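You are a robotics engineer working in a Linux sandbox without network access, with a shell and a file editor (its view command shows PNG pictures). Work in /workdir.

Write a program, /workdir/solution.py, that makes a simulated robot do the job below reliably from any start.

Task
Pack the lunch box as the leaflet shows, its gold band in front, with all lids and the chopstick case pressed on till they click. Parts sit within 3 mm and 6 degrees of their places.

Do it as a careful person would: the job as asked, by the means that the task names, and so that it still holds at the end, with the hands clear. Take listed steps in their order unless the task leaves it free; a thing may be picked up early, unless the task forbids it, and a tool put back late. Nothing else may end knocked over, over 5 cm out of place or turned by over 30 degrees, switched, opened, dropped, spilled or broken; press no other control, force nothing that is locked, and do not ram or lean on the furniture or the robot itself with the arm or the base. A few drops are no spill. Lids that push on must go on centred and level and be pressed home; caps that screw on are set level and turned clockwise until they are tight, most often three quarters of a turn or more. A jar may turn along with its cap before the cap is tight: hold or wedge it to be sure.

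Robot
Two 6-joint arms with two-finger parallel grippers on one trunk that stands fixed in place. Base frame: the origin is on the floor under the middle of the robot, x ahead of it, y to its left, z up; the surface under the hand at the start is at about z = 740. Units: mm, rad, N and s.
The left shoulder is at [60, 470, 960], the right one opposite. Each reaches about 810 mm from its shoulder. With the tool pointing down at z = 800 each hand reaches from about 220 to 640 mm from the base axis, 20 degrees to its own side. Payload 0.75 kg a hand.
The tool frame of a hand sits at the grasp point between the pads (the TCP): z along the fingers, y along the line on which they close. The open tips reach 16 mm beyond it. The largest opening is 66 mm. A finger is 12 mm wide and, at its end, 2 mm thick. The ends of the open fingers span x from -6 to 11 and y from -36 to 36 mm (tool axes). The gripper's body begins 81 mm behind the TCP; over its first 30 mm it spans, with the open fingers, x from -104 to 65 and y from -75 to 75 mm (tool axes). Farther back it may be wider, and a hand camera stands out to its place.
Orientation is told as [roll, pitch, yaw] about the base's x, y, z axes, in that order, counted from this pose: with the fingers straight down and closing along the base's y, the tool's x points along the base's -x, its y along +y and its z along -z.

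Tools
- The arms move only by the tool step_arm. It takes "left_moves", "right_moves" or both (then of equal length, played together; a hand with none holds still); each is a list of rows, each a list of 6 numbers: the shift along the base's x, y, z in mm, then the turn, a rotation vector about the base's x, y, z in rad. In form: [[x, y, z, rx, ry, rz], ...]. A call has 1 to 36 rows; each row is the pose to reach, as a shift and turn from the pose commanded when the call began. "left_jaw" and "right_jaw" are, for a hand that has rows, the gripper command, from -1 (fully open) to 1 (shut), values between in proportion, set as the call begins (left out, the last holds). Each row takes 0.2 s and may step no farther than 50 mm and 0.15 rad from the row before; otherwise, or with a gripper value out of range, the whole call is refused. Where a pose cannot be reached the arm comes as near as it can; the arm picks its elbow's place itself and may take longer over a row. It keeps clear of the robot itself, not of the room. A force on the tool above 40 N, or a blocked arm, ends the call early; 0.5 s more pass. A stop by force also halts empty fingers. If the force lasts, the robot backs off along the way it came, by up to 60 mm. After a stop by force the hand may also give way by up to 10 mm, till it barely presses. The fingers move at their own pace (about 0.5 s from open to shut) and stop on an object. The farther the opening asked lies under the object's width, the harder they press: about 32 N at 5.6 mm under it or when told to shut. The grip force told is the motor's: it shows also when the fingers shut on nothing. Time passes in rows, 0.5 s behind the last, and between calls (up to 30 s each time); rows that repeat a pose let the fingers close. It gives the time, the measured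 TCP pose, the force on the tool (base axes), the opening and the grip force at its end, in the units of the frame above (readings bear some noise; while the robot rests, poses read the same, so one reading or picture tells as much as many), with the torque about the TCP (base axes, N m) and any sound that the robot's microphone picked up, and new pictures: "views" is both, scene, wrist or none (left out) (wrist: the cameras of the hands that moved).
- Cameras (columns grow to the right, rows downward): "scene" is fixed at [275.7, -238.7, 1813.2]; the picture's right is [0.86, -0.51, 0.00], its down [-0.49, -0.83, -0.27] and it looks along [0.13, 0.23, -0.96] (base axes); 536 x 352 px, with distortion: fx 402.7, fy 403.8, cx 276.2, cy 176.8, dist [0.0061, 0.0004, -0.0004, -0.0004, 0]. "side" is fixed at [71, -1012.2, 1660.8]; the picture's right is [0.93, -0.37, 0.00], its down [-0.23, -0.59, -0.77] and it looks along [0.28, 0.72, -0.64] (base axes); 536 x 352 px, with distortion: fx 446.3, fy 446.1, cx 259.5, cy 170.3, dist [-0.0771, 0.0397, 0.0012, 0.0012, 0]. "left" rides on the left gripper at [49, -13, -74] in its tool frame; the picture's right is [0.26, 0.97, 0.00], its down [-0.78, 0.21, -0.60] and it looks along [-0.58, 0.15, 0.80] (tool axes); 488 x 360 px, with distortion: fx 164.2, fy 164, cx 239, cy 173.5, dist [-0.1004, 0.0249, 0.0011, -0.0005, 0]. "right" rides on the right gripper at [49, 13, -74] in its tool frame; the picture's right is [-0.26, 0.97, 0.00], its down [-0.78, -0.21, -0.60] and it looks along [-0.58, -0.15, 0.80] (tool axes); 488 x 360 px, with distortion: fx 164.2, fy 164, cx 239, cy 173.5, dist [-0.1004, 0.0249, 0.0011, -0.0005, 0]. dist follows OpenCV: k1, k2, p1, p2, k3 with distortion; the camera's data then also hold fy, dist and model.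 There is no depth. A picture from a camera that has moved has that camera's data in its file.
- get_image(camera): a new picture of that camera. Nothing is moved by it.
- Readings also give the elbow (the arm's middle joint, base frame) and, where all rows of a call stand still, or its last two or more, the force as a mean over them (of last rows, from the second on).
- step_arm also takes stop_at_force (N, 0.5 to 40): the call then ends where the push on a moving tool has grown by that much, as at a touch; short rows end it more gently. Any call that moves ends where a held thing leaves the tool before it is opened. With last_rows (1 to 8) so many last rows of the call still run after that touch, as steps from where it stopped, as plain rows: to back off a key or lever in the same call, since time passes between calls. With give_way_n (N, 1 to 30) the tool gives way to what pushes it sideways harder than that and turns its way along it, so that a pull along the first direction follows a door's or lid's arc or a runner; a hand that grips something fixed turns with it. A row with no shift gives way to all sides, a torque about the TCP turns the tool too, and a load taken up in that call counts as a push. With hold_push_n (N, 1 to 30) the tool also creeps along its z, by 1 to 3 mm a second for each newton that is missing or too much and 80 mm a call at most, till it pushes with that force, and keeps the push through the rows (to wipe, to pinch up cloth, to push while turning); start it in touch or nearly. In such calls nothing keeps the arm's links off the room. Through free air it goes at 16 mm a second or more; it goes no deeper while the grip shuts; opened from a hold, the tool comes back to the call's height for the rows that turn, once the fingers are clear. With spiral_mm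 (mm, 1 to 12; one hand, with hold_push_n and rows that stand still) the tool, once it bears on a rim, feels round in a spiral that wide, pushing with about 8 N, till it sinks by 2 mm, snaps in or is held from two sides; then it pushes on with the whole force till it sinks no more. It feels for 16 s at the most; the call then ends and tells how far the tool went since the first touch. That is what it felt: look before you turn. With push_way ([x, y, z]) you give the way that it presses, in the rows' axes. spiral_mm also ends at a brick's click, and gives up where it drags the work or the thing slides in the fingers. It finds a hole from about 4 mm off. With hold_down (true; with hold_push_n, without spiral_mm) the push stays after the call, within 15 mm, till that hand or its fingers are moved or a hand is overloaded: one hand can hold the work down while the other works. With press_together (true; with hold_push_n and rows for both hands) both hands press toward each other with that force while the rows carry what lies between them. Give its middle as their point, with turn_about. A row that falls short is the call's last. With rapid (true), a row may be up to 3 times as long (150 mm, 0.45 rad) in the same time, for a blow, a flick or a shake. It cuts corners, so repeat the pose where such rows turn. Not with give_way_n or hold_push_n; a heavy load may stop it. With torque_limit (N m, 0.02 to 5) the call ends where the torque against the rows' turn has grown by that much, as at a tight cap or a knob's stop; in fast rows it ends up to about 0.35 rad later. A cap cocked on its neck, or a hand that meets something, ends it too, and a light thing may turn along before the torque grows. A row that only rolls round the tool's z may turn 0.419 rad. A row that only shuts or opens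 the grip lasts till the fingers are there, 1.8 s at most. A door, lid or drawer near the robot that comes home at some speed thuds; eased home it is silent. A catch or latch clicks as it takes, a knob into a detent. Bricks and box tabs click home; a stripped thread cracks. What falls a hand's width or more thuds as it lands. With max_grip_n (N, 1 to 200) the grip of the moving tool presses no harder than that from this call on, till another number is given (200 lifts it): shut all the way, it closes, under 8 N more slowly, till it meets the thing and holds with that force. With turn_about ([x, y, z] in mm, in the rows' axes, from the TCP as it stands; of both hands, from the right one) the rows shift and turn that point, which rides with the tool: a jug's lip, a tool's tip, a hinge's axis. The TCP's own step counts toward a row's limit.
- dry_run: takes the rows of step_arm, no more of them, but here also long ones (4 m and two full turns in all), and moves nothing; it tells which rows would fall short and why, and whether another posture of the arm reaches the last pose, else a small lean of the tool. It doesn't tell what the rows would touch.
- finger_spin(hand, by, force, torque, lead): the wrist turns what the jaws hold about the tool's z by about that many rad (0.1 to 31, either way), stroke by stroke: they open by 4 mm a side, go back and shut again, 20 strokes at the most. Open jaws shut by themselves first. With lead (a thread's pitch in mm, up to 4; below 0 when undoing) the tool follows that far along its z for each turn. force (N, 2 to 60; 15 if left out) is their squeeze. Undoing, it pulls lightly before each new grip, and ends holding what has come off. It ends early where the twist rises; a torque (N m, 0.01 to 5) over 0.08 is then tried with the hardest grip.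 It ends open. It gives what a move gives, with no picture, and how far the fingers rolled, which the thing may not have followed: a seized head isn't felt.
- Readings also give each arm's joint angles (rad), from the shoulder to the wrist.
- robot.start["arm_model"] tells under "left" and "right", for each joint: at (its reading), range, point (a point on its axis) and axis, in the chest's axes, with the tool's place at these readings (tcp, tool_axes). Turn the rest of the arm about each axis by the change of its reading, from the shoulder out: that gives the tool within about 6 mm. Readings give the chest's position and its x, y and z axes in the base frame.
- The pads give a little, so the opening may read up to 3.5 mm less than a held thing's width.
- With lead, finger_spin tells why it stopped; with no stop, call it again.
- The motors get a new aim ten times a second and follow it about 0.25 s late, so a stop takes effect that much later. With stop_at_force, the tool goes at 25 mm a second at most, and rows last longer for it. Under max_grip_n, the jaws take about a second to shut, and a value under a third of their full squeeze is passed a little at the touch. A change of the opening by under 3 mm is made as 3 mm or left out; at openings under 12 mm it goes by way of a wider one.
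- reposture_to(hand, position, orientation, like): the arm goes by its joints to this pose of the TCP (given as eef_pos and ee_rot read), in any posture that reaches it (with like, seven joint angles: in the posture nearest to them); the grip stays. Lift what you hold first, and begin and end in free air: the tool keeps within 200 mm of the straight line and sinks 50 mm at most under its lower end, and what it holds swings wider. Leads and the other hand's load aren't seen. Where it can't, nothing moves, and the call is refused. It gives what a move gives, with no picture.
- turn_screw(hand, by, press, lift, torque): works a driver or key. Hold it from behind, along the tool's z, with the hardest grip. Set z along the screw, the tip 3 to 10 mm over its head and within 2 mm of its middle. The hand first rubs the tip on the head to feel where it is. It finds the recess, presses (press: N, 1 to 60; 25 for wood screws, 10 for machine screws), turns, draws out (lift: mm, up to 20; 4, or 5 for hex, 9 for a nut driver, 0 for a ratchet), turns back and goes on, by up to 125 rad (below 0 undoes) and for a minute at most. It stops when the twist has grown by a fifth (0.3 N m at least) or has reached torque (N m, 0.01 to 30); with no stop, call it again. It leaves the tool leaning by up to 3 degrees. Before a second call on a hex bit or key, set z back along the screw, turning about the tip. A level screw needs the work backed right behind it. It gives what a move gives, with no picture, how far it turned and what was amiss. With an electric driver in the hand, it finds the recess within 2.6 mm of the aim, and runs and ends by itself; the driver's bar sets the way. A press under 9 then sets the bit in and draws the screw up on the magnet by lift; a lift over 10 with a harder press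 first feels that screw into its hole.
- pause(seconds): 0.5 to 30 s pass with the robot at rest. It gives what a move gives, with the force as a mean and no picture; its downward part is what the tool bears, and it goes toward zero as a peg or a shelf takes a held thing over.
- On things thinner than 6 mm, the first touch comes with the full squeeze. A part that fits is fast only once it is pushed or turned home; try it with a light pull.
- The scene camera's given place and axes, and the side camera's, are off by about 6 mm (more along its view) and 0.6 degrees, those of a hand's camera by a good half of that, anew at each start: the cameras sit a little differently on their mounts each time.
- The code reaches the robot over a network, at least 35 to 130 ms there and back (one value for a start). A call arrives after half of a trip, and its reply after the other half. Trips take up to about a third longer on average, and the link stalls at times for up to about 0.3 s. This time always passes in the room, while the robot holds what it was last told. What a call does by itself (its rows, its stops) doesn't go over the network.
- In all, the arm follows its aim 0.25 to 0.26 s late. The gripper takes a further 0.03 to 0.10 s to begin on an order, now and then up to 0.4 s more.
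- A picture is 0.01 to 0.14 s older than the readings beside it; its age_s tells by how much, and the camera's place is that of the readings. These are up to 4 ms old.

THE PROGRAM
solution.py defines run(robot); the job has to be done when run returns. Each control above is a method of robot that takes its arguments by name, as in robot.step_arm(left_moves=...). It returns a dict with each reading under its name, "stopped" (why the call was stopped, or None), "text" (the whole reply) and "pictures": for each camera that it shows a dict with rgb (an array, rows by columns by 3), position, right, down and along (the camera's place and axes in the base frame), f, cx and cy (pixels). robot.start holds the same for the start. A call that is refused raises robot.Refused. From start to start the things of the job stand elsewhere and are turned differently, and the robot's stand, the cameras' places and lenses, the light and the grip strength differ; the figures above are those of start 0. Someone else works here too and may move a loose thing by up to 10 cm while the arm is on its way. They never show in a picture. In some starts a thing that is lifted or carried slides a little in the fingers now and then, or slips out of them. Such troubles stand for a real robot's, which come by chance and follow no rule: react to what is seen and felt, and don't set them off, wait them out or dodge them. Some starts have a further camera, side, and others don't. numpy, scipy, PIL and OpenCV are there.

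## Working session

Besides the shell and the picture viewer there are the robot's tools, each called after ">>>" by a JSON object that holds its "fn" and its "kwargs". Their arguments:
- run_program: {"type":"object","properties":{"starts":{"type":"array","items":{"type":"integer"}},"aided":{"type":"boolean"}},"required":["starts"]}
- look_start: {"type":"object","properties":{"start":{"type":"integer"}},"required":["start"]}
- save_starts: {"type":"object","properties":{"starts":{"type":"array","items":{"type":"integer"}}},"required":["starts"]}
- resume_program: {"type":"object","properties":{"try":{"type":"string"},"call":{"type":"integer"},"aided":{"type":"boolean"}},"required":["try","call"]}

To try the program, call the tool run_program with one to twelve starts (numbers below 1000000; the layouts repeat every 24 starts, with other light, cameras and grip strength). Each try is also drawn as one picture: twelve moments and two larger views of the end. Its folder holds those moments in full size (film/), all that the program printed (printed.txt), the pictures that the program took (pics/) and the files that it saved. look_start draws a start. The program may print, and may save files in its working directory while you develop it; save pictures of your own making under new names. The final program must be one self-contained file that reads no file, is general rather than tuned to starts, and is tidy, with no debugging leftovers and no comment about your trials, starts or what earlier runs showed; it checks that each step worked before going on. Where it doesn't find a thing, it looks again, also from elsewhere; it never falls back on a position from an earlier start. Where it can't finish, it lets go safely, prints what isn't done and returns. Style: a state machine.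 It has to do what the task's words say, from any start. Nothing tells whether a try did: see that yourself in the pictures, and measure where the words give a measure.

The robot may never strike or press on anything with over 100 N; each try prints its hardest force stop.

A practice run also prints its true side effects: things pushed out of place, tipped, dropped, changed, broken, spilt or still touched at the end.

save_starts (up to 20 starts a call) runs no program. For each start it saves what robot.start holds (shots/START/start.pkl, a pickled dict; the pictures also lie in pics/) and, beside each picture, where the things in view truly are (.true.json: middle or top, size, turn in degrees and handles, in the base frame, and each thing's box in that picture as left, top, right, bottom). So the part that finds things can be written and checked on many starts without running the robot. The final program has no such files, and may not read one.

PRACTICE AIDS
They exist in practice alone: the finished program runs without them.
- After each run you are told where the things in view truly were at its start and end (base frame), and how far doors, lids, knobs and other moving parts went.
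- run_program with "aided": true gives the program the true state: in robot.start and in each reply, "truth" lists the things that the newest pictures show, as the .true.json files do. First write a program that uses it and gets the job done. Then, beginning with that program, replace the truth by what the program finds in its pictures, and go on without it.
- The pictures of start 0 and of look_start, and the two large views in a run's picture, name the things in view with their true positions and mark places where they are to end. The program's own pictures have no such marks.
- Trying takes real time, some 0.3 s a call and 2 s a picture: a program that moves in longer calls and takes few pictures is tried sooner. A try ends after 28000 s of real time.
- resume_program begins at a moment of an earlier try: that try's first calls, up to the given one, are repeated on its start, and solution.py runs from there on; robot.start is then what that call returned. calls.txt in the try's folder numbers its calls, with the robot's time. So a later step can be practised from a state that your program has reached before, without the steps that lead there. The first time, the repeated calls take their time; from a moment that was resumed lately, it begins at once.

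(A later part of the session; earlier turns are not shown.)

>>> {"fn": "run_program", "kwargs": {"starts": [312,313,314,315,316,317,318,319,320,321,322,323], "aided": true}}

```text
start 312: the program ran to its end; ended at 1929 s after 1212 calls; force stops 0; side effects: none; picture: runs/059_start312/film.png
truly, at the start (base frame, mm): lunch box middle [584.0, -17.0, 767.0], turned -100.0 degrees; long divider middle [622.0, 242.0, 767.0], turned -97.0 degrees; short divider middle [575.0, 248.0, 767.0], turned -97.0 degrees; small croquette middle [383.0, 315.0, 757.0], turned -86.0 degrees; small croquette middle [463.0, 321.0, 757.0], turned -86.0 degrees; chicken bite middle [388.0, 247.0, 760.0], turned -86.0 degrees; chicken bite middle [468.0, 252.0, 760.0], turned -86.0 degrees; rice roll slice middle [393.0, 180.0, 755.0], turned -86.0 degrees; rice roll slice middle [472.0, 185.0, 755.0], turned -86.0 degrees; kimchi cup middle [367.0, 88.0, 754.0], turned -178.0 degrees; kimchi cup middle [402.0, 16.0, 754.0], turned 44.0 degrees; cup lid middle [421.0, -73.0, 745.0], turned -17.0 degrees; cup lid middle [346.0, -79.0, 745.0], turned -79.0 degrees; lunch box lid middle [601.0, -294.0, 757.0], turned -90.0 degrees; chopstick case middle [433.0, -329.0, 749.0], turned -97.0 degrees; steel food tray middle [428.0, 250.0, 745.0], turned -86.0 degrees
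truly, at the end (base frame, mm): lunch box middle [380.0, 3.0, 767.0], turned -92.0 degrees; long divider middle [380.0, 2.0, 767.0], turned -92.0 degrees; short divider middle [380.0, 2.0, 767.0], turned -2.0 degrees; small croquette middle [424.0, 82.0, 757.0], turned -92.0 degrees; small croquette middle [423.0, 31.0, 757.0], turned -93.0 degrees; chicken bite middle [421.0, -29.0, 760.0], turned -92.0 degrees; chicken bite middle [419.0, -81.0, 760.0], turned -90.0 degrees; rice roll slice middle [340.0, 34.0, 755.0], turned -93.0 degrees; rice roll slice middle [341.0, 86.0, 755.0], turned -93.0 degrees; kimchi cup middle [336.0, -78.0, 758.0], turned -149.0 degrees; kimchi cup middle [337.0, -26.0, 758.0], turned 74.0 degrees; cup lid middle [337.0, -26.0, 772.0], turned 43.0 degrees; cup lid middle [336.0, -78.0, 771.0], turned -33.0 degrees; lunch box lid middle [380.0, 3.0, 804.0], turned -92.0 degrees; chopstick case middle [380.0, 3.0, 824.0], turned -92.0 degrees; steel food tray middle [428.0, 250.0, 745.0], turned -86.0 degrees
truly, parts that move: pizza box left lid wing turns from 90 (shut) to 0 (open) degrees: 0 at the start, 0 to 0 on the way, 0 at the end; pizza box lid flap turns from 90 (shut) to 0 (open) degrees: 0 at the start, 0 to 0 on the way, 0 at the end

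start 313: the program ran to its end; ended at 1843 s after 987 calls; force stops 0; side effects: none; picture: runs/059_start313/film.png
truly, at the start (base frame, mm): lunch box middle [557.0, -67.0, 767.0], turned -85.0 degrees; long divider middle [630.0, 204.0, 767.0], turned -88.0 degrees; short divider middle [582.0, 203.0, 767.0], turned -88.0 degrees; small croquette middle [405.0, 267.0, 757.0], turned -88.0 degrees; small croquette middle [485.0, 269.0, 757.0], turned -88.0 degrees; chicken bite middle [408.0, 198.0, 760.0], turned -88.0 degrees; chicken bite middle [488.0, 200.0, 760.0], turned -88.0 degrees; rice roll slice middle [410.0, 131.0, 755.0], turned -88.0 degrees; rice roll slice middle [490.0, 133.0, 755.0], turned -88.0 degrees; kimchi cup middle [402.0, 34.0, 754.0], turned 53.0 degrees; kimchi cup middle [392.0, -63.0, 754.0], turned 96.0 degrees; cup lid middle [349.0, -150.0, 745.0], turned -177.0 degrees; cup lid middle [405.0, -224.0, 745.0], turned -94.0 degrees; lunch box lid middle [631.0, -357.0, 757.0], turned -68.0 degrees; chopstick case middle [430.0, -382.0, 749.0], turned 71.0 degrees; steel food tray middle [448.0, 200.0, 745.0], turned -88.0 degrees
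truly, at the end (base frame, mm): lunch box middle [379.0, -40.0, 767.0], turned -91.0 degrees; long divider middle [379.0, -39.0, 767.0], turned -91.0 degrees; short divider middle [380.0, -40.0, 767.0], turned -1.0 degrees; small croquette middle [421.0, 41.0, 757.0], turned -91.0 degrees; small croquette middle [422.0, -12.0, 757.0], turned -89.0 degrees; chicken bite middle [420.0, -122.0, 760.0], turned -93.0 degrees; chicken bite middle [421.0, -71.0, 760.0], turned -91.0 degrees; rice roll slice middle [410.0, 130.0, 755.0], turned -88.0 degrees; rice roll slice middle [404.0, 268.0, 755.0], turned -1.0 degrees; kimchi cup middle [548.0, -296.0, 765.0], turned 8.0 degrees; kimchi cup middle [565.0, -347.0, 765.0], turned 51.0 degrees; cup lid middle [610.0, -458.0, 756.0], turned 139.0 degrees; cup lid middle [589.0, -404.0, 756.0], turned -124.0 degrees; lunch box lid middle [631.0, -357.0, 757.0], turned -68.0 degrees; chopstick case middle [430.0, -382.0, 749.0], turned 71.0 degrees; steel food tray middle [448.0, 200.0, 745.0], turned -88.0 degrees
truly, parts that move: pizza box left lid wing turns from 90 (shut) to 0 (open) degrees: 0 at the start, 0 to 0 on the way, 0 at the end; pizza box lid flap turns from 90 (shut) to 0 (open) degrees: 0 at the start, 0 to 0 on the way, 0 at the end
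Giving up: the rice roll is not found again.
Not done: the rice roll is not packed.
Not done: the rice roll is not packed.
Not done: the kimchi cup is not packed.
Not done: the kimchi cup is not packed.
Not done: the cup lid is not packed.
Not done: the cup lid is not packed.
Not done: the box lid is not packed.
Not done: the chopstick case is not packed.

start 314: the program ran to its end; ended at 1939 s after 1200 calls; force stops 0; side effects: none; picture: runs/059_start314/film.png
truly, at the start (base frame, mm): lunch box middle [484.0, -141.0, 767.0], turned -84.0 degrees; long divider middle [604.0, 158.0, 767.0], turned -59.0 degrees; short divider middle [563.0, 133.0, 767.0], turned -59.0 degrees; small croquette middle [343.0, 231.0, 757.0], turned -98.0 degrees; small croquette middle [422.0, 220.0, 757.0], turned -98.0 degrees; chicken bite middle [333.0, 163.0, 760.0], turned -98.0 degrees; chicken bite middle [412.0, 151.0, 760.0], turned -98.0 degrees; rice roll slice middle [323.0, 97.0, 755.0], turned -98.0 degrees; rice roll slice middle [402.0, 85.0, 755.0], turned -98.0 degrees; kimchi cup middle [657.0, -228.0, 754.0], turned 131.0 degrees; kimchi cup middle [262.0, -293.0, 754.0], turned 54.0 degrees; cup lid middle [314.0, -133.0, 745.0], turned -92.0 degrees; cup lid middle [338.0, -242.0, 745.0], turned -86.0 degrees; lunch box lid middle [529.0, -424.0, 757.0], turned -98.0 degrees; chopstick case middle [342.0, -417.0, 749.0], turned -90.0 degrees; steel food tray middle [373.0, 158.0, 745.0], turned -98.0 degrees
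truly, at the end (base frame, mm): lunch box middle [332.0, -76.0, 767.0], turned -97.0 degrees; long divider middle [332.0, -76.0, 767.0], turned -97.0 degrees; short divider middle [332.0, -76.0, 767.0], turned -7.0 degrees; small croquette middle [378.0, -51.0, 757.0], turned -97.0 degrees; small croquette middle [383.0, -1.0, 757.0], turned -97.0 degrees; chicken bite middle [365.0, -162.0, 760.0], turned -97.0 degrees; chicken bite middle [370.0, -111.0, 760.0], turned -97.0 degrees; rice roll slice middle [298.0, 10.0, 755.0], turned -97.0 degrees; rice roll slice middle [294.0, -41.0, 755.0], turned -97.0 degrees; kimchi cup middle [287.0, -102.0, 758.0], turned -167.0 degrees; kimchi cup middle [280.0, -153.0, 758.0], turned 142.0 degrees; cup lid middle [287.0, -102.0, 771.0], turned -32.0 degrees; cup lid middle [280.0, -153.0, 771.0], turned -10.0 degrees; lunch box lid middle [332.0, -76.0, 804.0], turned -97.0 degrees; chopstick case middle [332.0, -76.0, 824.0], turned -97.0 degrees; pizza box lid flap middle [458.0, -580.0, 741.0], turned to 0.0 degrees (shut 90.0, open 0.0)
truly, parts that move: pizza box lid flap turns from 90 (shut) to 0 (open) degrees: 0 at the start, 0 to 0 on the way, 0 at the end

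start 315: the program ran to its end; ended at 1893 s after 1166 calls; force stops 0; side effects: none; picture: runs/059_start315/film.png
truly, at the start (base frame, mm): lunch box middle [487.0, 63.0, 767.0], turned -86.0 degrees; long divider middle [559.0, 327.0, 767.0], turned -87.0 degrees; short divider middle [511.0, 324.0, 767.0], turned -87.0 degrees; small croquette middle [285.0, 426.0, 757.0], turned -86.0 degrees; small croquette middle [365.0, 432.0, 757.0], turned -86.0 degrees; chicken bite middle [291.0, 357.0, 760.0], turned -86.0 degrees; chicken bite middle [371.0, 363.0, 760.0], turned -86.0 degrees; rice roll slice middle [296.0, 290.0, 755.0], turned -86.0 degrees; rice roll slice middle [376.0, 296.0, 755.0], turned -86.0 degrees; kimchi cup middle [227.0, 99.0, 754.0], turned -82.0 degrees; kimchi cup middle [337.0, 78.0, 754.0], turned -17.0 degrees; cup lid middle [310.0, -2.0, 745.0], turned 139.0 degrees; cup lid middle [288.0, -74.0, 745.0], turned -90.0 degrees; lunch box lid middle [505.0, -210.0, 757.0], turned -96.0 degrees; chopstick case middle [278.0, -210.0, 749.0], turned -105.0 degrees; steel food tray middle [331.0, 361.0, 745.0], turned -86.0 degrees
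truly, at the end (base frame, mm): lunch box middle [298.0, 32.0, 767.0], turned -91.0 degrees; long divider middle [297.0, 31.0, 767.0], turned -91.0 degrees; short divider middle [298.0, 31.0, 767.0], turned -1.0 degrees; small croquette middle [340.0, 62.0, 757.0], turned -91.0 degrees; small croquette middle [341.0, 113.0, 757.0], turned -90.0 degrees; chicken bite middle [339.0, -50.0, 760.0], turned -92.0 degrees; chicken bite middle [340.0, 1.0, 760.0], turned -91.0 degrees; rice roll slice middle [256.0, 63.0, 755.0], turned -91.0 degrees; rice roll slice middle [257.0, 114.0, 755.0], turned -92.0 degrees; kimchi cup middle [255.0, 3.0, 758.0], turned 38.0 degrees; kimchi cup middle [254.0, -49.0, 758.0], turned 13.0 degrees; cup lid middle [255.0, 3.0, 771.0], turned 169.0 degrees; cup lid middle [254.0, -49.0, 771.0], turned -15.0 degrees; lunch box lid middle [298.0, 32.0, 804.0], turned -91.0 degrees; chopstick case middle [298.0, 32.0, 824.0], turned -91.0 degrees; steel food tray middle [331.0, 361.0, 745.0], turned -86.0 degrees
truly, parts that move: pizza box left lid wing turns from 90 (shut) to 0 (open) degrees: 0 at the start, 0 to 0 on the way, 0 at the end; pizza box lid flap turns from 90 (shut) to 0 (open) degrees: 0 at the start, 0 to 0 on the way, 0 at the end

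start 316: the program ran to its end; ended at 1680 s after 1039 calls; force stops 0; side effects: none; picture: runs/059_start316/film.png
truly, at the start (base frame, mm): lunch box middle [497.0, -27.0, 767.0], turned -84.0 degrees; long divider middle [623.0, 255.0, 767.0], turned -94.0 degrees; short divider middle [575.0, 258.0, 767.0], turned -94.0 degrees; small croquette middle [346.0, 319.0, 757.0], turned -87.0 degrees; small croquette middle [426.0, 323.0, 757.0], turned -87.0 degrees; chicken bite middle [350.0, 250.0, 760.0], turned -87.0 degrees; chicken bite middle [430.0, 254.0, 760.0], turned -87.0 degrees; rice roll slice middle [354.0, 183.0, 755.0], turned -87.0 degrees; rice roll slice middle [434.0, 187.0, 755.0], turned -87.0 degrees; kimchi cup middle [320.0, 85.0, 754.0], turned -48.0 degrees; kimchi cup middle [298.0, -277.0, 754.0], turned 59.0 degrees; cup lid middle [317.0, -51.0, 745.0], turned 74.0 degrees; cup lid middle [315.0, -195.0, 745.0], turned -100.0 degrees; lunch box lid middle [514.0, -308.0, 757.0], turned -97.0 degrees; chopstick case middle [370.0, -336.0, 749.0], turned -86.0 degrees; steel food tray middle [390.0, 253.0, 745.0], turned -87.0 degrees
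truly, at the end (base frame, mm): lunch box middle [331.0, 10.0, 767.0], turned -91.0 degrees; long divider middle [331.0, 10.0, 767.0], turned -91.0 degrees; short divider middle [331.0, 9.0, 767.0], turned -1.0 degrees; small croquette middle [373.0, 39.0, 757.0], turned -91.0 degrees; small croquette middle [373.0, 89.0, 757.0], turned -91.0 degrees; chicken bite middle [374.0, -72.0, 760.0], turned -90.0 degrees; chicken bite middle [373.0, -22.0, 760.0], turned -90.0 degrees; rice roll slice middle [289.0, 92.0, 755.0], turned -91.0 degrees; rice roll slice middle [289.0, 41.0, 755.0], turned -91.0 degrees; kimchi cup middle [288.0, -19.0, 758.0], turned -18.0 degrees; kimchi cup middle [287.0, -70.0, 758.0], turned 149.0 degrees; cup lid middle [288.0, -19.0, 771.0], turned 73.0 degrees; cup lid middle [287.0, -70.0, 771.0], turned -26.0 degrees; lunch box lid middle [331.0, 10.0, 804.0], turned -91.0 degrees; chopstick case middle [331.0, 10.0, 824.0], turned -91.0 degrees; steel food tray middle [390.0, 253.0, 745.0], turned -87.0 degrees
truly, parts that move: pizza box left lid wing turns from 90 (shut) to 0 (open) degrees: 0 at the start, 0 to 0 on the way, 0 at the end; pizza box lid flap turns from 90 (shut) to 0 (open) degrees: 0 at the start, 0 to 0 on the way, 0 at the end

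start 317: the program ran to its end; ended at 1880 s after 1176 calls; force stops 0; side effects: none; picture: runs/059_start317/film.png
truly, at the start (base frame, mm): lunch box middle [448.0, -130.0, 767.0], turned -90.0 degrees; long divider middle [580.0, 156.0, 767.0], turned -92.0 degrees; short divider middle [532.0, 157.0, 767.0], turned -92.0 degrees; small croquette middle [310.0, 182.0, 757.0], turned -92.0 degrees; small croquette middle [390.0, 180.0, 757.0], turned -92.0 degrees; chicken bite middle [309.0, 113.0, 760.0], turned -92.0 degrees; chicken bite middle [389.0, 111.0, 760.0], turned -92.0 degrees; rice roll slice middle [307.0, 46.0, 755.0], turned -92.0 degrees; rice roll slice middle [387.0, 44.0, 755.0], turned -92.0 degrees; kimchi cup middle [297.0, -106.0, 754.0], turned 132.0 degrees; kimchi cup middle [265.0, -364.0, 754.0], turned 58.0 degrees; cup lid middle [256.0, -182.0, 745.0], turned -78.0 degrees; cup lid middle [263.0, -291.0, 745.0], turned -78.0 degrees; lunch box lid middle [479.0, -360.0, 757.0], turned 1.0 degrees; chopstick case middle [333.0, -425.0, 749.0], turned -90.0 degrees; steel food tray middle [349.0, 113.0, 745.0], turned -92.0 degrees
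truly, at the end (base frame, mm): lunch box middle [301.0, -92.0, 767.0], turned -96.0 degrees; long divider middle [300.0, -92.0, 767.0], turned -96.0 degrees; short divider middle [301.0, -93.0, 767.0], turned -6.0 degrees; small croquette middle [345.0, -67.0, 757.0], turned -97.0 degrees; small croquette middle [351.0, -16.0, 757.0], turned -96.0 degrees; chicken bite middle [334.0, -179.0, 760.0], turned -98.0 degrees; chicken bite middle [339.0, -127.0, 760.0], turned -98.0 degrees; rice roll slice middle [264.0, -57.0, 755.0], turned -96.0 degrees; rice roll slice middle [269.0, -7.0, 755.0], turned -97.0 degrees; kimchi cup middle [255.0, -119.0, 758.0], turned -151.0 degrees; kimchi cup middle [249.0, -169.0, 758.0], turned 118.0 degrees; cup lid middle [255.0, -119.0, 772.0], turned 11.0 degrees; cup lid middle [249.0, -169.0, 771.0], turned 11.0 degrees; lunch box lid middle [301.0, -92.0, 804.0], turned 83.0 degrees; chopstick case middle [301.0, -92.0, 824.0], turned -97.0 degrees; pizza box lid flap middle [408.0, -579.0, 741.0], turned to 0.0 degrees (shut 90.0, open 0.0)
truly, parts that move: pizza box lid flap turns from 90 (shut) to 0 (open) degrees: 0 at the start, 0 to 0 on the way, 0 at the end

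start 318: the program ran to its end; ended at 2056 s after 1276 calls; force stops 0; side effects: none; picture: runs/059_start318/film.png
truly, at the start (base frame, mm): lunch box middle [590.0, -92.0, 767.0], turned -95.0 degrees; long divider middle [653.0, 161.0, 767.0], turned -101.0 degrees; short divider middle [606.0, 170.0, 767.0], turned -101.0 degrees; small croquette middle [388.0, 241.0, 757.0], turned -82.0 degrees; small croquette middle [467.0, 252.0, 757.0], turned -82.0 degrees; chicken bite middle [398.0, 172.0, 760.0], turned -82.0 degrees; chicken bite middle [477.0, 184.0, 760.0], turned -82.0 degrees; rice roll slice middle [407.0, 106.0, 755.0], turned -82.0 degrees; rice roll slice middle [487.0, 117.0, 755.0], turned -82.0 degrees; kimchi cup middle [449.0, 9.0, 754.0], turned -152.0 degrees; kimchi cup middle [437.0, -60.0, 754.0], turned 172.0 degrees; cup lid middle [422.0, -147.0, 745.0], turned -91.0 degrees; cup lid middle [412.0, -242.0, 745.0], turned -87.0 degrees; lunch box lid middle [566.0, -370.0, 757.0], turned -90.0 degrees; chopstick case middle [385.0, -382.0, 749.0], turned -65.0 degrees; steel food tray middle [437.0, 179.0, 745.0], turned -82.0 degrees
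truly, at the end (base frame, mm): lunch box middle [376.0, -67.0, 767.0], turned -90.0 degrees; long divider middle [376.0, -67.0, 767.0], turned -90.0 degrees; short divider middle [376.0, -67.0, 767.0], turned 0.0 degrees; small croquette middle [417.0, 15.0, 757.0], turned -89.0 degrees; small croquette middle [418.0, -35.0, 757.0], turned -90.0 degrees; chicken bite middle [419.0, -96.0, 760.0], turned -89.0 degrees; chicken bite middle [419.0, -149.0, 760.0], turned -90.0 degrees; rice roll slice middle [333.0, -37.0, 755.0], turned -89.0 degrees; rice roll slice middle [334.0, 16.0, 755.0], turned -89.0 degrees; kimchi cup middle [333.0, -97.0, 758.0], turned -108.0 degrees; kimchi cup middle [334.0, -148.0, 758.0], turned -144.0 degrees; cup lid middle [333.0, -97.0, 771.0], turned -16.0 degrees; cup lid middle [334.0, -148.0, 771.0], turned -27.0 degrees; lunch box lid middle [376.0, -67.0, 804.0], turned -90.0 degrees; chopstick case middle [376.0, -67.0, 824.0], turned -90.0 degrees; pizza box left lid wing middle [412.0, -627.0, 741.0], turned to 0.0 degrees (shut 90.0, open 0.0)
truly, parts that move: pizza box left lid wing turns from 90 (shut) to 0 (open) degrees: 0 at the start, 0 to 0 on the way, 0 at the end; pizza box lid flap turns from 90 (shut) to 0 (open) degrees: 0 at the start, 0 to 0 on the way, 0 at the end

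start 319: the program ran to its end; ended at 1702 s after 1066 calls; force stops 0; side effects: none; picture: runs/059_start319/film.png
truly, at the start (base frame, mm): lunch box middle [462.0, -33.0, 767.0], turned -92.0 degrees; long divider middle [529.0, 234.0, 767.0], turned -95.0 degrees; short divider middle [481.0, 238.0, 767.0], turned -95.0 degrees; small croquette middle [306.0, 300.0, 757.0], turned -99.0 degrees; small croquette middle [385.0, 287.0, 757.0], turned -99.0 degrees; chicken bite middle [295.0, 232.0, 760.0], turned -99.0 degrees; chicken bite middle [374.0, 219.0, 760.0], turned -99.0 degrees; rice roll slice middle [284.0, 166.0, 755.0], turned -99.0 degrees; rice roll slice middle [363.0, 153.0, 755.0], turned -99.0 degrees; kimchi cup middle [259.0, -22.0, 754.0], turned -60.0 degrees; kimchi cup middle [297.0, 53.0, 754.0], turned 122.0 degrees; cup lid middle [254.0, -103.0, 745.0], turned -56.0 degrees; cup lid middle [330.0, -170.0, 745.0], turned -173.0 degrees; lunch box lid middle [465.0, -289.0, 757.0], turned -90.0 degrees; chopstick case middle [286.0, -327.0, 749.0], turned -75.0 degrees; steel food tray middle [335.0, 226.0, 745.0], turned -99.0 degrees
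truly, at the end (base frame, mm): lunch box middle [292.0, -15.0, 767.0], turned -96.0 degrees; long divider middle [293.0, -15.0, 767.0], turned -96.0 degrees; short divider middle [292.0, -15.0, 767.0], turned -6.0 degrees; small croquette middle [338.0, 10.0, 757.0], turned -97.0 degrees; small croquette middle [343.0, 61.0, 757.0], turned -97.0 degrees; chicken bite middle [327.0, -102.0, 760.0], turned -95.0 degrees; chicken bite middle [331.0, -50.0, 760.0], turned -97.0 degrees; rice roll slice middle [259.0, 71.0, 755.0], turned -97.0 degrees; rice roll slice middle [254.0, 20.0, 755.0], turned -97.0 degrees; kimchi cup middle [247.0, -39.0, 758.0], turned 45.0 degrees; kimchi cup middle [241.0, -91.0, 758.0], turned 139.0 degrees; cup lid middle [247.0, -39.0, 771.0], turned 44.0 degrees; cup lid middle [241.0, -91.0, 771.0], turned -114.0 degrees; lunch box lid middle [292.0, -15.0, 804.0], turned -96.0 degrees; chopstick case middle [292.0, -15.0, 824.0], turned -96.0 degrees; pizza box lid flap middle [408.0, -480.0, 741.0], turned to 0.0 degrees (shut 90.0, open 0.0)
truly, parts that move: pizza box lid flap turns from 90 (shut) to 0 (open) degrees: 0 at the start, 0 to 0 on the way, 0 at the end

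start 320: the program ran to its end; ended at 1746 s after 1066 calls; force stops 0; side effects: none; picture: runs/059_start320/film.png
truly, at the start (base frame, mm): lunch box middle [548.0, -33.0, 767.0], turned -91.0 degrees; long divider middle [610.0, 241.0, 767.0], turned -100.0 degrees; short divider middle [563.0, 249.0, 767.0], turned -100.0 degrees; small croquette middle [309.0, 320.0, 757.0], turned -91.0 degrees; small croquette middle [389.0, 318.0, 757.0], turned -91.0 degrees; chicken bite middle [309.0, 251.0, 760.0], turned -91.0 degrees; chicken bite middle [389.0, 249.0, 760.0], turned -91.0 degrees; rice roll slice middle [307.0, 184.0, 755.0], turned -91.0 degrees; rice roll slice middle [387.0, 182.0, 755.0], turned -91.0 degrees; kimchi cup middle [382.0, -11.0, 754.0], turned -131.0 degrees; kimchi cup middle [382.0, 69.0, 754.0], turned 6.0 degrees; cup lid middle [299.0, -92.0, 745.0], turned -75.0 degrees; cup lid middle [374.0, -140.0, 745.0], turned -111.0 degrees; lunch box lid middle [538.0, -304.0, 757.0], turned -82.0 degrees; chopstick case middle [344.0, -351.0, 749.0], turned -115.0 degrees; steel food tray middle [349.0, 251.0, 745.0], turned -91.0 degrees
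truly, at the end (base frame, mm): lunch box middle [328.0, 13.0, 767.0], turned -90.0 degrees; long divider middle [329.0, 13.0, 767.0], turned -90.0 degrees; short divider middle [328.0, 12.0, 767.0], turned 0.0 degrees; small croquette middle [370.0, 94.0, 757.0], turned -90.0 degrees; small croquette middle [370.0, 42.0, 757.0], turned -90.0 degrees; chicken bite middle [371.0, -18.0, 760.0], turned -89.0 degrees; chicken bite middle [372.0, -69.0, 760.0], turned -90.0 degrees; rice roll slice middle [286.0, 95.0, 755.0], turned -91.0 degrees; rice roll slice middle [287.0, 42.0, 755.0], turned -90.0 degrees; kimchi cup middle [285.0, -16.0, 758.0], turned -101.0 degrees; kimchi cup middle [284.0, -68.0, 758.0], turned 36.0 degrees; cup lid middle [285.0, -68.0, 772.0], turned 44.0 degrees; cup lid middle [285.0, -16.0, 771.0], turned -35.0 degrees; lunch box lid middle [328.0, 13.0, 804.0], turned -90.0 degrees; chopstick case middle [328.0, 13.0, 824.0], turned -90.0 degrees; steel food tray middle [349.0, 251.0, 745.0], turned -91.0 degrees
truly, parts that move: pizza box left lid wing turns from 90 (shut) to 0 (open) degrees: 0 at the start, 0 to 0 on the way, 0 at the end; pizza box lid flap turns from 90 (shut) to 0 (open) degrees: 0 at the start, 0 to 0 on the way, 0 at the end

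start 321: the program ran to its end; ended at 1808 s after 1106 calls; force stops 0; side effects: none; picture: runs/059_start321/film.png
truly, at the start (base frame, mm): lunch box middle [448.0, 20.0, 767.0], turned -90.0 degrees; long divider middle [515.0, 282.0, 767.0], turned -82.0 degrees; short divider middle [468.0, 276.0, 767.0], turned -82.0 degrees; small croquette middle [269.0, 342.0, 757.0], turned -83.0 degrees; small croquette middle [349.0, 352.0, 757.0], turned -83.0 degrees; chicken bite middle [279.0, 274.0, 760.0], turned -83.0 degrees; chicken bite middle [358.0, 284.0, 760.0], turned -83.0 degrees; rice roll slice middle [287.0, 207.0, 755.0], turned -83.0 degrees; rice roll slice middle [367.0, 217.0, 755.0], turned -83.0 degrees; kimchi cup middle [592.0, 98.0, 754.0], turned 165.0 degrees; kimchi cup middle [233.0, -200.0, 754.0], turned 63.0 degrees; cup lid middle [282.0, -30.0, 745.0], turned 63.0 degrees; cup lid middle [298.0, -124.0, 745.0], turned 149.0 degrees; lunch box lid middle [487.0, -251.0, 757.0], turned -88.0 degrees; chopstick case middle [317.0, -275.0, 749.0], turned -77.0 degrees; divider holder middle [491.0, 279.0, 747.0], turned -82.0 degrees
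truly, at the end (base frame, mm): lunch box middle [301.0, 35.0, 767.0], turned -90.0 degrees; long divider middle [302.0, 34.0, 767.0], turned -90.0 degrees; short divider middle [302.0, 35.0, 767.0], turned 0.0 degrees; small croquette middle [343.0, 64.0, 757.0], turned -90.0 degrees; small croquette middle [342.0, 116.0, 757.0], turned -90.0 degrees; chicken bite middle [344.0, -47.0, 760.0], turned -91.0 degrees; chicken bite middle [345.0, 3.0, 760.0], turned -90.0 degrees; rice roll slice middle [258.0, 117.0, 755.0], turned -90.0 degrees; rice roll slice middle [259.0, 65.0, 755.0], turned -90.0 degrees; kimchi cup middle [259.0, 3.0, 758.0], turned -60.0 degrees; kimchi cup middle [258.0, -47.0, 758.0], turned 153.0 degrees; cup lid middle [258.0, -47.0, 771.0], turned 62.0 degrees; cup lid middle [259.0, 3.0, 771.0], turned -137.0 degrees; lunch box lid middle [301.0, 35.0, 804.0], turned -90.0 degrees; chopstick case middle [301.0, 35.0, 824.0], turned -90.0 degrees; pizza box left lid wing middle [312.0, -527.0, 741.0], turned to 0.0 degrees (shut 90.0, open 0.0)
truly, parts that move: pizza box left lid wing turns from 90 (shut) to 0 (open) degrees: 0 at the start, 0 to 0 on the way, 0 at the end; pizza box lid flap turns from 90 (shut) to 0 (open) degrees: 0 at the start, 0 to 0 on the way, 0 at the end

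start 322: the program ran to its end; ended at 2024 s after 1249 calls; force stops 0; side effects: none; picture: runs/059_start322/film.png
truly, at the start (base frame, mm): lunch box middle [423.0, -122.0, 767.0], turned -90.0 degrees; long divider middle [552.0, 129.0, 767.0], turned -102.0 degrees; short divider middle [505.0, 139.0, 767.0], turned -102.0 degrees; small croquette middle [309.0, 222.0, 757.0], turned -86.0 degrees; small croquette middle [389.0, 228.0, 757.0], turned -86.0 degrees; chicken bite middle [315.0, 153.0, 760.0], turned -86.0 degrees; chicken bite middle [395.0, 159.0, 760.0], turned -86.0 degrees; rice roll slice middle [320.0, 86.0, 755.0], turned -86.0 degrees; rice roll slice middle [400.0, 92.0, 755.0], turned -86.0 degrees; kimchi cup middle [267.0, -6.0, 754.0], turned -3.0 degrees; kimchi cup middle [249.0, -112.0, 754.0], turned -117.0 degrees; cup lid middle [255.0, -197.0, 745.0], turned -112.0 degrees; cup lid middle [279.0, -276.0, 745.0], turned -109.0 degrees; lunch box lid middle [481.0, -387.0, 757.0], turned -97.0 degrees; chopstick case middle [298.0, -422.0, 749.0], turned -58.0 degrees; steel food tray middle [355.0, 157.0, 745.0], turned -86.0 degrees
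truly, at the end (base frame, mm): lunch box middle [300.0, -79.0, 767.0], turned -91.0 degrees; long divider middle [301.0, -79.0, 767.0], turned -91.0 degrees; short divider middle [300.0, -79.0, 767.0], turned -1.0 degrees; small croquette middle [342.0, -49.0, 757.0], turned -91.0 degrees; small croquette middle [344.0, 2.0, 757.0], turned -91.0 degrees; chicken bite middle [341.0, -162.0, 760.0], turned -90.0 degrees; chicken bite middle [342.0, -110.0, 760.0], turned -90.0 degrees; rice roll slice middle [258.0, -48.0, 755.0], turned -91.0 degrees; rice roll slice middle [258.0, 4.0, 755.0], turned -91.0 degrees; kimchi cup middle [255.0, -161.0, 758.0], turned 82.0 degrees; kimchi cup middle [256.0, -109.0, 758.0], turned -43.0 degrees; cup lid middle [256.0, -109.0, 771.0], turned -7.0 degrees; cup lid middle [255.0, -161.0, 771.0], turned -20.0 degrees; lunch box lid middle [300.0, -79.0, 804.0], turned -91.0 degrees; chopstick case middle [300.0, -79.0, 824.0], turned 89.0 degrees; pizza box lid flap middle [408.0, -580.0, 741.0], turned to 0.0 degrees (shut 90.0, open 0.0)
truly, parts that move: pizza box lid flap turns from 90 (shut) to 0 (open) degrees: 0 at the start, 0 to 0 on the way, 0 at the end

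start 323: the program ran to its end; ended at 1852 s after 1109 calls; force stops 0; side effects: none; picture: runs/059_start323/film.png
truly, at the start (base frame, mm): lunch box middle [548.0, -22.0, 767.0], turned -79.0 degrees; long divider middle [636.0, 250.0, 767.0], turned -83.0 degrees; short divider middle [589.0, 243.0, 767.0], turned -83.0 degrees; small croquette middle [397.0, 314.0, 757.0], turned -95.0 degrees; small croquette middle [477.0, 307.0, 757.0], turned -95.0 degrees; chicken bite middle [392.0, 246.0, 760.0], turned -95.0 degrees; chicken bite middle [471.0, 238.0, 760.0], turned -95.0 degrees; rice roll slice middle [385.0, 179.0, 755.0], turned -95.0 degrees; rice roll slice middle [465.0, 171.0, 755.0], turned -95.0 degrees; kimchi cup middle [357.0, -24.0, 754.0], turned 68.0 degrees; kimchi cup middle [362.0, 69.0, 754.0], turned 110.0 degrees; cup lid middle [343.0, -113.0, 745.0], turned -81.0 degrees; cup lid middle [357.0, -189.0, 745.0], turned -69.0 degrees; lunch box lid middle [581.0, -300.0, 757.0], turned -102.0 degrees; chopstick case middle [391.0, -340.0, 749.0], turned -111.0 degrees; steel food tray middle [431.0, 243.0, 745.0], turned -95.0 degrees
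truly, at the end (base frame, mm): lunch box middle [380.0, 3.0, 767.0], turned -90.0 degrees; long divider middle [381.0, 3.0, 767.0], turned -90.0 degrees; short divider middle [380.0, 2.0, 767.0], turned 0.0 degrees; small croquette middle [422.0, 32.0, 757.0], turned -90.0 degrees; small croquette middle [422.0, 84.0, 757.0], turned -90.0 degrees; chicken bite middle [423.0, -30.0, 760.0], turned -91.0 degrees; chicken bite middle [421.0, -80.0, 760.0], turned -91.0 degrees; rice roll slice middle [339.0, 84.0, 755.0], turned -91.0 degrees; rice roll slice middle [338.0, 34.0, 755.0], turned -91.0 degrees; kimchi cup middle [337.0, -28.0, 758.0], turned 96.0 degrees; kimchi cup middle [337.0, -80.0, 758.0], turned 139.0 degrees; cup lid middle [337.0, -28.0, 771.0], turned -10.0 degrees; cup lid middle [337.0, -80.0, 771.0], turned -10.0 degrees; lunch box lid middle [380.0, 3.0, 804.0], turned -90.0 degrees; chopstick case middle [380.0, 3.0, 824.0], turned -90.0 degrees; steel food tray middle [431.0, 243.0, 745.0], turned -95.0 degrees
truly, parts that move: pizza box left lid wing turns from 90 (shut) to 0 (open) degrees: 0 at the start, 0 to 0 on the way, 0 at the end; pizza box lid flap turns from 90 (shut) to 0 (open) degrees: 0 at the start, 0 to 0 on the way, 0 at the end
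```

```bash
cd /workdir/runs; grep -v "nudge\|sink\|rock\|cand " 059_start313/dbg.txt | awk '/STATE approach rice roll/{on=1} on' | cut -c1-150 | head -90
```

```text
[683 1229s] STATE approach rice roll
[683 1229s]   short False 205.03910915690034 0.04475530481066681
[683 1229s] plan left 1.8 [ 0.  0. 18.] 0.0 True
[687 1238s] part rice roll left [ 0.5 -0.2 -0.4 -0. ] 0.98 51
[690 1241s] part rice roll left [ 0.3 -0.4 -0.6 -0. ] 1.0 52
[693 1247s] part rice roll left [-0.7 -0.1 -0.5 -0. ] 0.78 40
[693 1247s]   skin rice roll [ 0.1 -0.6  0.4 -0.   0. ] 0.99
[693 1247s] STATE take rice roll
[696 1250s] part rice roll left [ 0.2 -0.1 -0.4  0. ] 0.62 31
[696 1250s]   skin rice roll [-0.1  0.2 -0.2 -0.   0. ] 1.0
[703 1266s] gripped 38.1 2.0 [-0.9  1.7 -2.2  0.4  0.2 -0.2]
[705 1270s] STATE carry rice roll
[705 1270s] dip 2.0
[706 1273s] STOPPED stopped in row 11 (left hand): the held thing left the tool; the commanded pose is now the measured one
[706 1273s] STATE recover rice roll
[713 1288s] box right [ 0.2 -0.5  0.1 -0.1] 0.95 78 32.1
[713 1288s] STATE search_part rice roll
[713 1288s] STATE search_fallen rice roll
[731 1312s]   level 0.33 0.71
[731 1312s]   skin rice roll [ -3.   -3.6 -67.1  -0.1   0.1] 0.65
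[731 1312s]   skin rice roll [-3.4 -3.5 21.  -0.1  0.1] 0.58
[731 1312s] fallen? 0.71 (array([390.9,  19.1, 775.5]), array([ 0.9, -0. ,  0.4]))
[750 1352s] box left [-1.2 -2.7 -0.2 -0.1] 0.99 80 39.6
[750 1352s]   level 0.26 0.76
[750 1352s]   skin rice roll [ -0.8  -0.7 -59.6  -0.    0. ] 0.91
[750 1352s]   skin rice roll [  -1.    -0.9 -152.6   -0.     0. ] 0.8
[750 1352s] FALLEN rice roll 0.76 (array([387. ,  14.7, 774.6]), 75)
[750 1352s]   meeting 112
[750 1352s]   short False 19.633655815486623 1.0352748860202068
[750 1352s] plan right 5.9 [-2.5  0.  11.7] 85.0 False
[750 1352s] STATE pick_up rice roll
[755 1386s]   refit [ 0.6  4.3 -0.7 -0.  -1.1  0.1] 0.64 47
[767 1402s] gripped 36.3 4.2 [-0.5 -2.   4.1 -0.9 -0.3 -0.6]
[769 1406s] STATE carry rice roll
[769 1406s] STATE hand_over rice roll
[784 1439s]   refit [ 0.2 -1.2  1.3 -0.1 -0.1  0.1] 0.65 49
[788 1444s]   refit [ 0.3  0.5 -0.4 -0.1 -0.2  0.1] 0.69 51
[796 1457s] gripped 41.9 2.9 [-0.3 -0.8 -0.1  0.4  0.3  0.1]
[796 1457s]   short False 0.0 0.0
[796 1457s] plan left 0.1 [ 0.   0.3 11. ] 0.0 False
[801 1472s] STATE carry rice roll
[802 1475s] dip 0.0
[806 1481s]   refit [-2.   2.   0.8  0.4 -5.3 -0. ] 0.55 31
[806 1481s] held [ 0.8  2.6  0.8 -7.9 -4.8  0. ] skin 37.7
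[810 1487s]   refit [-0.1 -0.6 -3.1 -0.2  0.9 -0. ] 0.46 26
[810 1487s] held [-0.6 -0.2 -3.1  1.3  1.1 -0. ] skin 37.7
[813 1493s] over [-0.2  0.4 -0.5 -0.   0.5  0.5]
[813 1493s] STATE set_down rice roll
[814 1496s] STATE ease_in rice roll
[814 1496s] down [ 0.9  0.1  2.7 -0.1 -0.1  0.2] 3.8
[818 1503s] STATE inspect rice roll
[820 1504s] part rice roll left [-0.8  1.3 -0.7 -0. ] 0.73 37
[820 1504s]   skin rice roll [  0.6   1.3 -62.7  -0.    0. ] 0.99
[820 1504s] STATE next_step rice roll
[820 1504s] STATE approach rice roll
[820 1504s] STATE search_fallen rice roll
[838 1530s]   level 0.17 0.32
[838 1530s]   skin rice roll [  -5.7    0.4 -107.2   -0.    -0. ] 0.18
[838 1530s]   skin rice roll [ 3.3 -7.1  9.  -0.1  0. ] 0.01
[838 1530s]   skin rice roll [ 3.   0.4 -3.6  0.  -0. ] 0.13
[838 1530s]   skin rice roll [ 3.1 -7.2  9.  -0.   0. ] 0.01
[838 1530s]   skin rice roll [ -3.5  10.  147.9  -0.1   0. ] 0.25
[838 1530s]   skin rice roll [  1.5  -0.7 -12.8  -0.1   0. ] 0.11
[838 1530s]   skin rice roll [ -3.5  10.  147.7  -0.1   0. ] 0.24
[838 1530s]   skin rice roll [  1.7  -0.2 -16.1   0.    0. ] 0.12
[838 1530s]   skin rice roll [ -6.4  -0.4 -15.4  -0.1   0.1] 0.12
[838 1530s]   skin rice roll [ -5.3   8.7 -13.6  -0.1   0. ] 0.19
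[838 1530s]   skin rice roll [ -4.3   8.7 -12.   -0.    0. ] 0.19
[838 1530s]   skin rice roll [ -5.3   8.7 -13.4  -0.1   0. ] 0.2
[838 1530s] fallen? 0.32 (array([536.1, 289.3, 771.2]), array([-0.6, -0.1, -0.8]))
[856 1565s]   level 0.22 0.39
[856 1565s]   skin rice roll [ 7.2  6.7  8.3  0.  -0. ] 0.45
[856 1565s]   skin rice roll [  5.4  -7.9 -29.6  -0.    0. ] 0.44
[856 1565s]   skin rice roll [ 7.2  6.7  6.3  0.  -0. ] 0.45
[856 1565s]   skin rice roll [ 7.4  7.2  4.4  0.  -0. ] 0.33
[856 1565s]   skin rice roll [-0.4 -3.3 50.4  0.  -0. ] 0.33
[856 1565s]   skin rice roll [ 1.3 -1.6 47.1  0.  -0. ] 0.33
[856 1565s]   skin rice roll [-0.3 -3.1 50.   0.  -0. ] 0.33
[856 1565s]   skin rice roll [ 1.  -1.9 47.   0.  -0. ] 0.33
[856 1565s]   skin rice roll [ 0.4 -4.7 17.4  0.  -0. ] 0.32
[856 1565s]   skin rice roll [ -5.6  -4.1 -17.9  -0.    0. ] 0.42
[856 1565s]   skin rice roll [ 0.4 -4.7 17.6 -0.  -0. ] 0.31
[856 1565s]   skin rice roll [ -5.8  -4.  -17.4   0.    0. ] 0.4
[856 1565s] fallen? 0.39 (array([445.8, -68.4, 770.9]), array([ 0.9, -0.2,  0.3]))
[875 1605s] box right [0.7 2.1 0.1 0.1] 0.94 51 42.1
[875 1605s]   level 0.15 0.35
[875 1605s]   skin rice roll [ -8.3  -1.8 -18.    0.1  -0.1] 0.28
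[875 1605s]   skin rice roll [-7.5  5.9 19.1  0.  -0. ] 0.38
[875 1605s]   skin rice roll [ 6.   6.5 -7.  -0.   0. ] 0.12
[875 1605s]   skin rice roll [-7.5  5.8 19.4  0.  -0. ] 0.36
```

```bash
cd /workdir/runs; for r in 059_*; do awk -v r=$r '/STATE cap cup lid/{on=1;d="";n=""} on&&/ down /{d=$0} on&&/nudge/{n=$0} on&&/STATE try_again/{on=0; print r, "AGAIN", d} on&&/STATE release/{on=0; c=$1; getline x; sub(/.* down /,"",d); sub(/.*nudge /,"",n); printf "%s %s %s %s | %s", r, c, (x ~ /snap/ ? "EARLY" : "     "), d, n; w=1} w&&/pressed/{p=$0; sub(/.*pressed/,"",p)} w&&/PLACED/{w=0; sub(/.*PLACED cup lid/,""); print " ->",p, ($0 ~ /True/ ? "" : "NOT")}' $r/dbg.txt; done | cut -c5-150
```

```text
start312 [934 EARLY [-1.1 -1.1  1.2 -0.1  0.5 -0.2] 2.5 | [ 0.2 -0.9  0.2] 0.1 2.0 ->  [-0.4 -0.2  1.2] 27.0 
start312 [1015       [-0.9 -0.4  2.7 -0.1  0.2 -0.5] 2.5 | [ 0.5 -0.9  0.2] 1.6 2.0 ->  [ 0.6 -0.7 -1.5] 19.2 
start314 [936       [-0.1  0.3  4.  -0.2 -1.1  0.1] 3.8 | [ 0.1 -0.6  0. ] 3.9 3.7 ->  [-1.  -0.5 -1.1] 17.2 
start314 [1014       [ 0.4 -0.   3.9  0.  -0.6  1. ] 7.4 | [ 0.6 -0.3  0.1] 3.5 5.3 ->  [ 0.5  0.1 -1. ] 16.4 
start315 [867       [-1.1 -2.1  1.1 -1.2 -0.4 -0.8] 2.8 | [0.  0.4 0.1] 1.2 4.0 ->  [-0.2 -0.6 -1.4] 19.5 
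start315 [970       [-0.7 -0.4  3.6 -0.5  0.1 -0.3] 3.1 | [-0.2 -0.3  0. ] 3.0 1.6 ->  [-0.1  0.1 -1.2] 17.6 
start316 [813       [-0.6 -0.3  2.8 -0.1 -0.3 -0.6] 1.5 | [ 0.2  0.1 -0. ] 2.7 2.1 ->  [-0.7  0.3 -0.8] 18.1 
start316 [886       [ 1.1  0.2  3.   0.1 -1.  -0.5] 4.4 | [ 0.   0.3 -0.1] 1.2 4.9 ->  [-0.3  0.1 -1.2] 18.3 
start317 [890 EARLY [-0.7 -1.7  2.3 -1.1 -0.  -0.1] 4.1 | [ 0.5 -0.6  0.2] 2.1 5.1 ->  [-0.2  0.2  1.2] 27.6 
start317 [988       [ 0.2  0.8  2.2  0.6 -0.3 -1.3] 3.8 | [ 0.1 -0.3 -0.2] 1.5 2.9 ->  [-0.6  0.2 -1.7] 20.2 
start318 [979       [-0.3  0.1  2.4 -0.1 -1.  -0.5] 3.5 | [ 0.4 -0.   0. ] 2.4 3.5 ->  [ 0.1  0.1 -1.2] 17.3 
start318 [1057       [-0.1 -0.4  2.8 -0.7 -0.5 -0.2] 1.8 | [-0.2 -0.4  0.1] 2.4 2.3 ->  [ 0.4 -0.7 -0.6] 17.4 
start319 [837       [-0.4  0.1  3.1 -0.1 -0.  -0.3] 2.9 | [ 0.5 -0.1 -0. ] 3.1 2.9 ->  [-0.5 -0.5 -0.5] 18.6 
start319 [907       [ 0.3 -1.1  1.7 -0.7 -0.6  0.2] 3.6 | [-0.7 -0.5 -0. ] 1.4 2.8 ->  [ 0.  -0.  -1.6] 18.7 
start320 [836       [ 0.  -0.4  2.7 -0.4 -0.4  0.1] 2.9 | [ 0.3 -0.7 -0.2] 2.4 3.8 ->  [-0.4 -0.3 -1.4] 19.1 
start320 [903 EARLY [-0.1 -1.3  1.8 -0.5  0.3  0.2] 2.7 | [ 0.1 -0.   0.2] 1.6 5.7 ->  [-0.7 -0.2  1.3] 28.9 
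start321 [773       [ 0.2  0.4  2.8  0.4 -0.7 -0.6] 3.5 | [-0.5 -0.1  0. ] 2.8 3.5 ->  [-0.5  0.1 -1.1] 20.9 
start321 [877       [ 0.  -0.3  2.9 -0.  -0.6 -0.6] 3.1 | [ 0.  -0.1  0.2] 1.7 3.9 ->  [-0.1 -0.5 -1.5] 17.5 
start322 [1029       [-0.2 -0.5  3.9 -0.2 -0.1  0.4] 3.4 | [-0.1 -0.4 -0. ] 2.6 2.6 ->  [-0.3  0.2 -1.9] 20.4 
start322 [1101       [-0.2 -0.1  2.8 -0.3 -0.7  0.1] 3.7 | [ 0.2  0.3 -0. ] 2.3 3.7 ->  [-0.4 -0.6 -0.9] 17.4 
start323 [868       [ 0.  -0.1  2.3 -0.2 -0.3 -0.3] 3.2 | [-0.2 -0.4 -0.1] 1.8 2.6 ->  [-0.1  0.3 -1.7] 16.2 
start323 [938       [-1.1 -1.5  2.5 -0.5  0.7 -0.3] 2.3 | [ 0.2 -0.1  0. ] 1.6 4.1 ->  [-0.1 -0.7 -1.2] 17.9 
```

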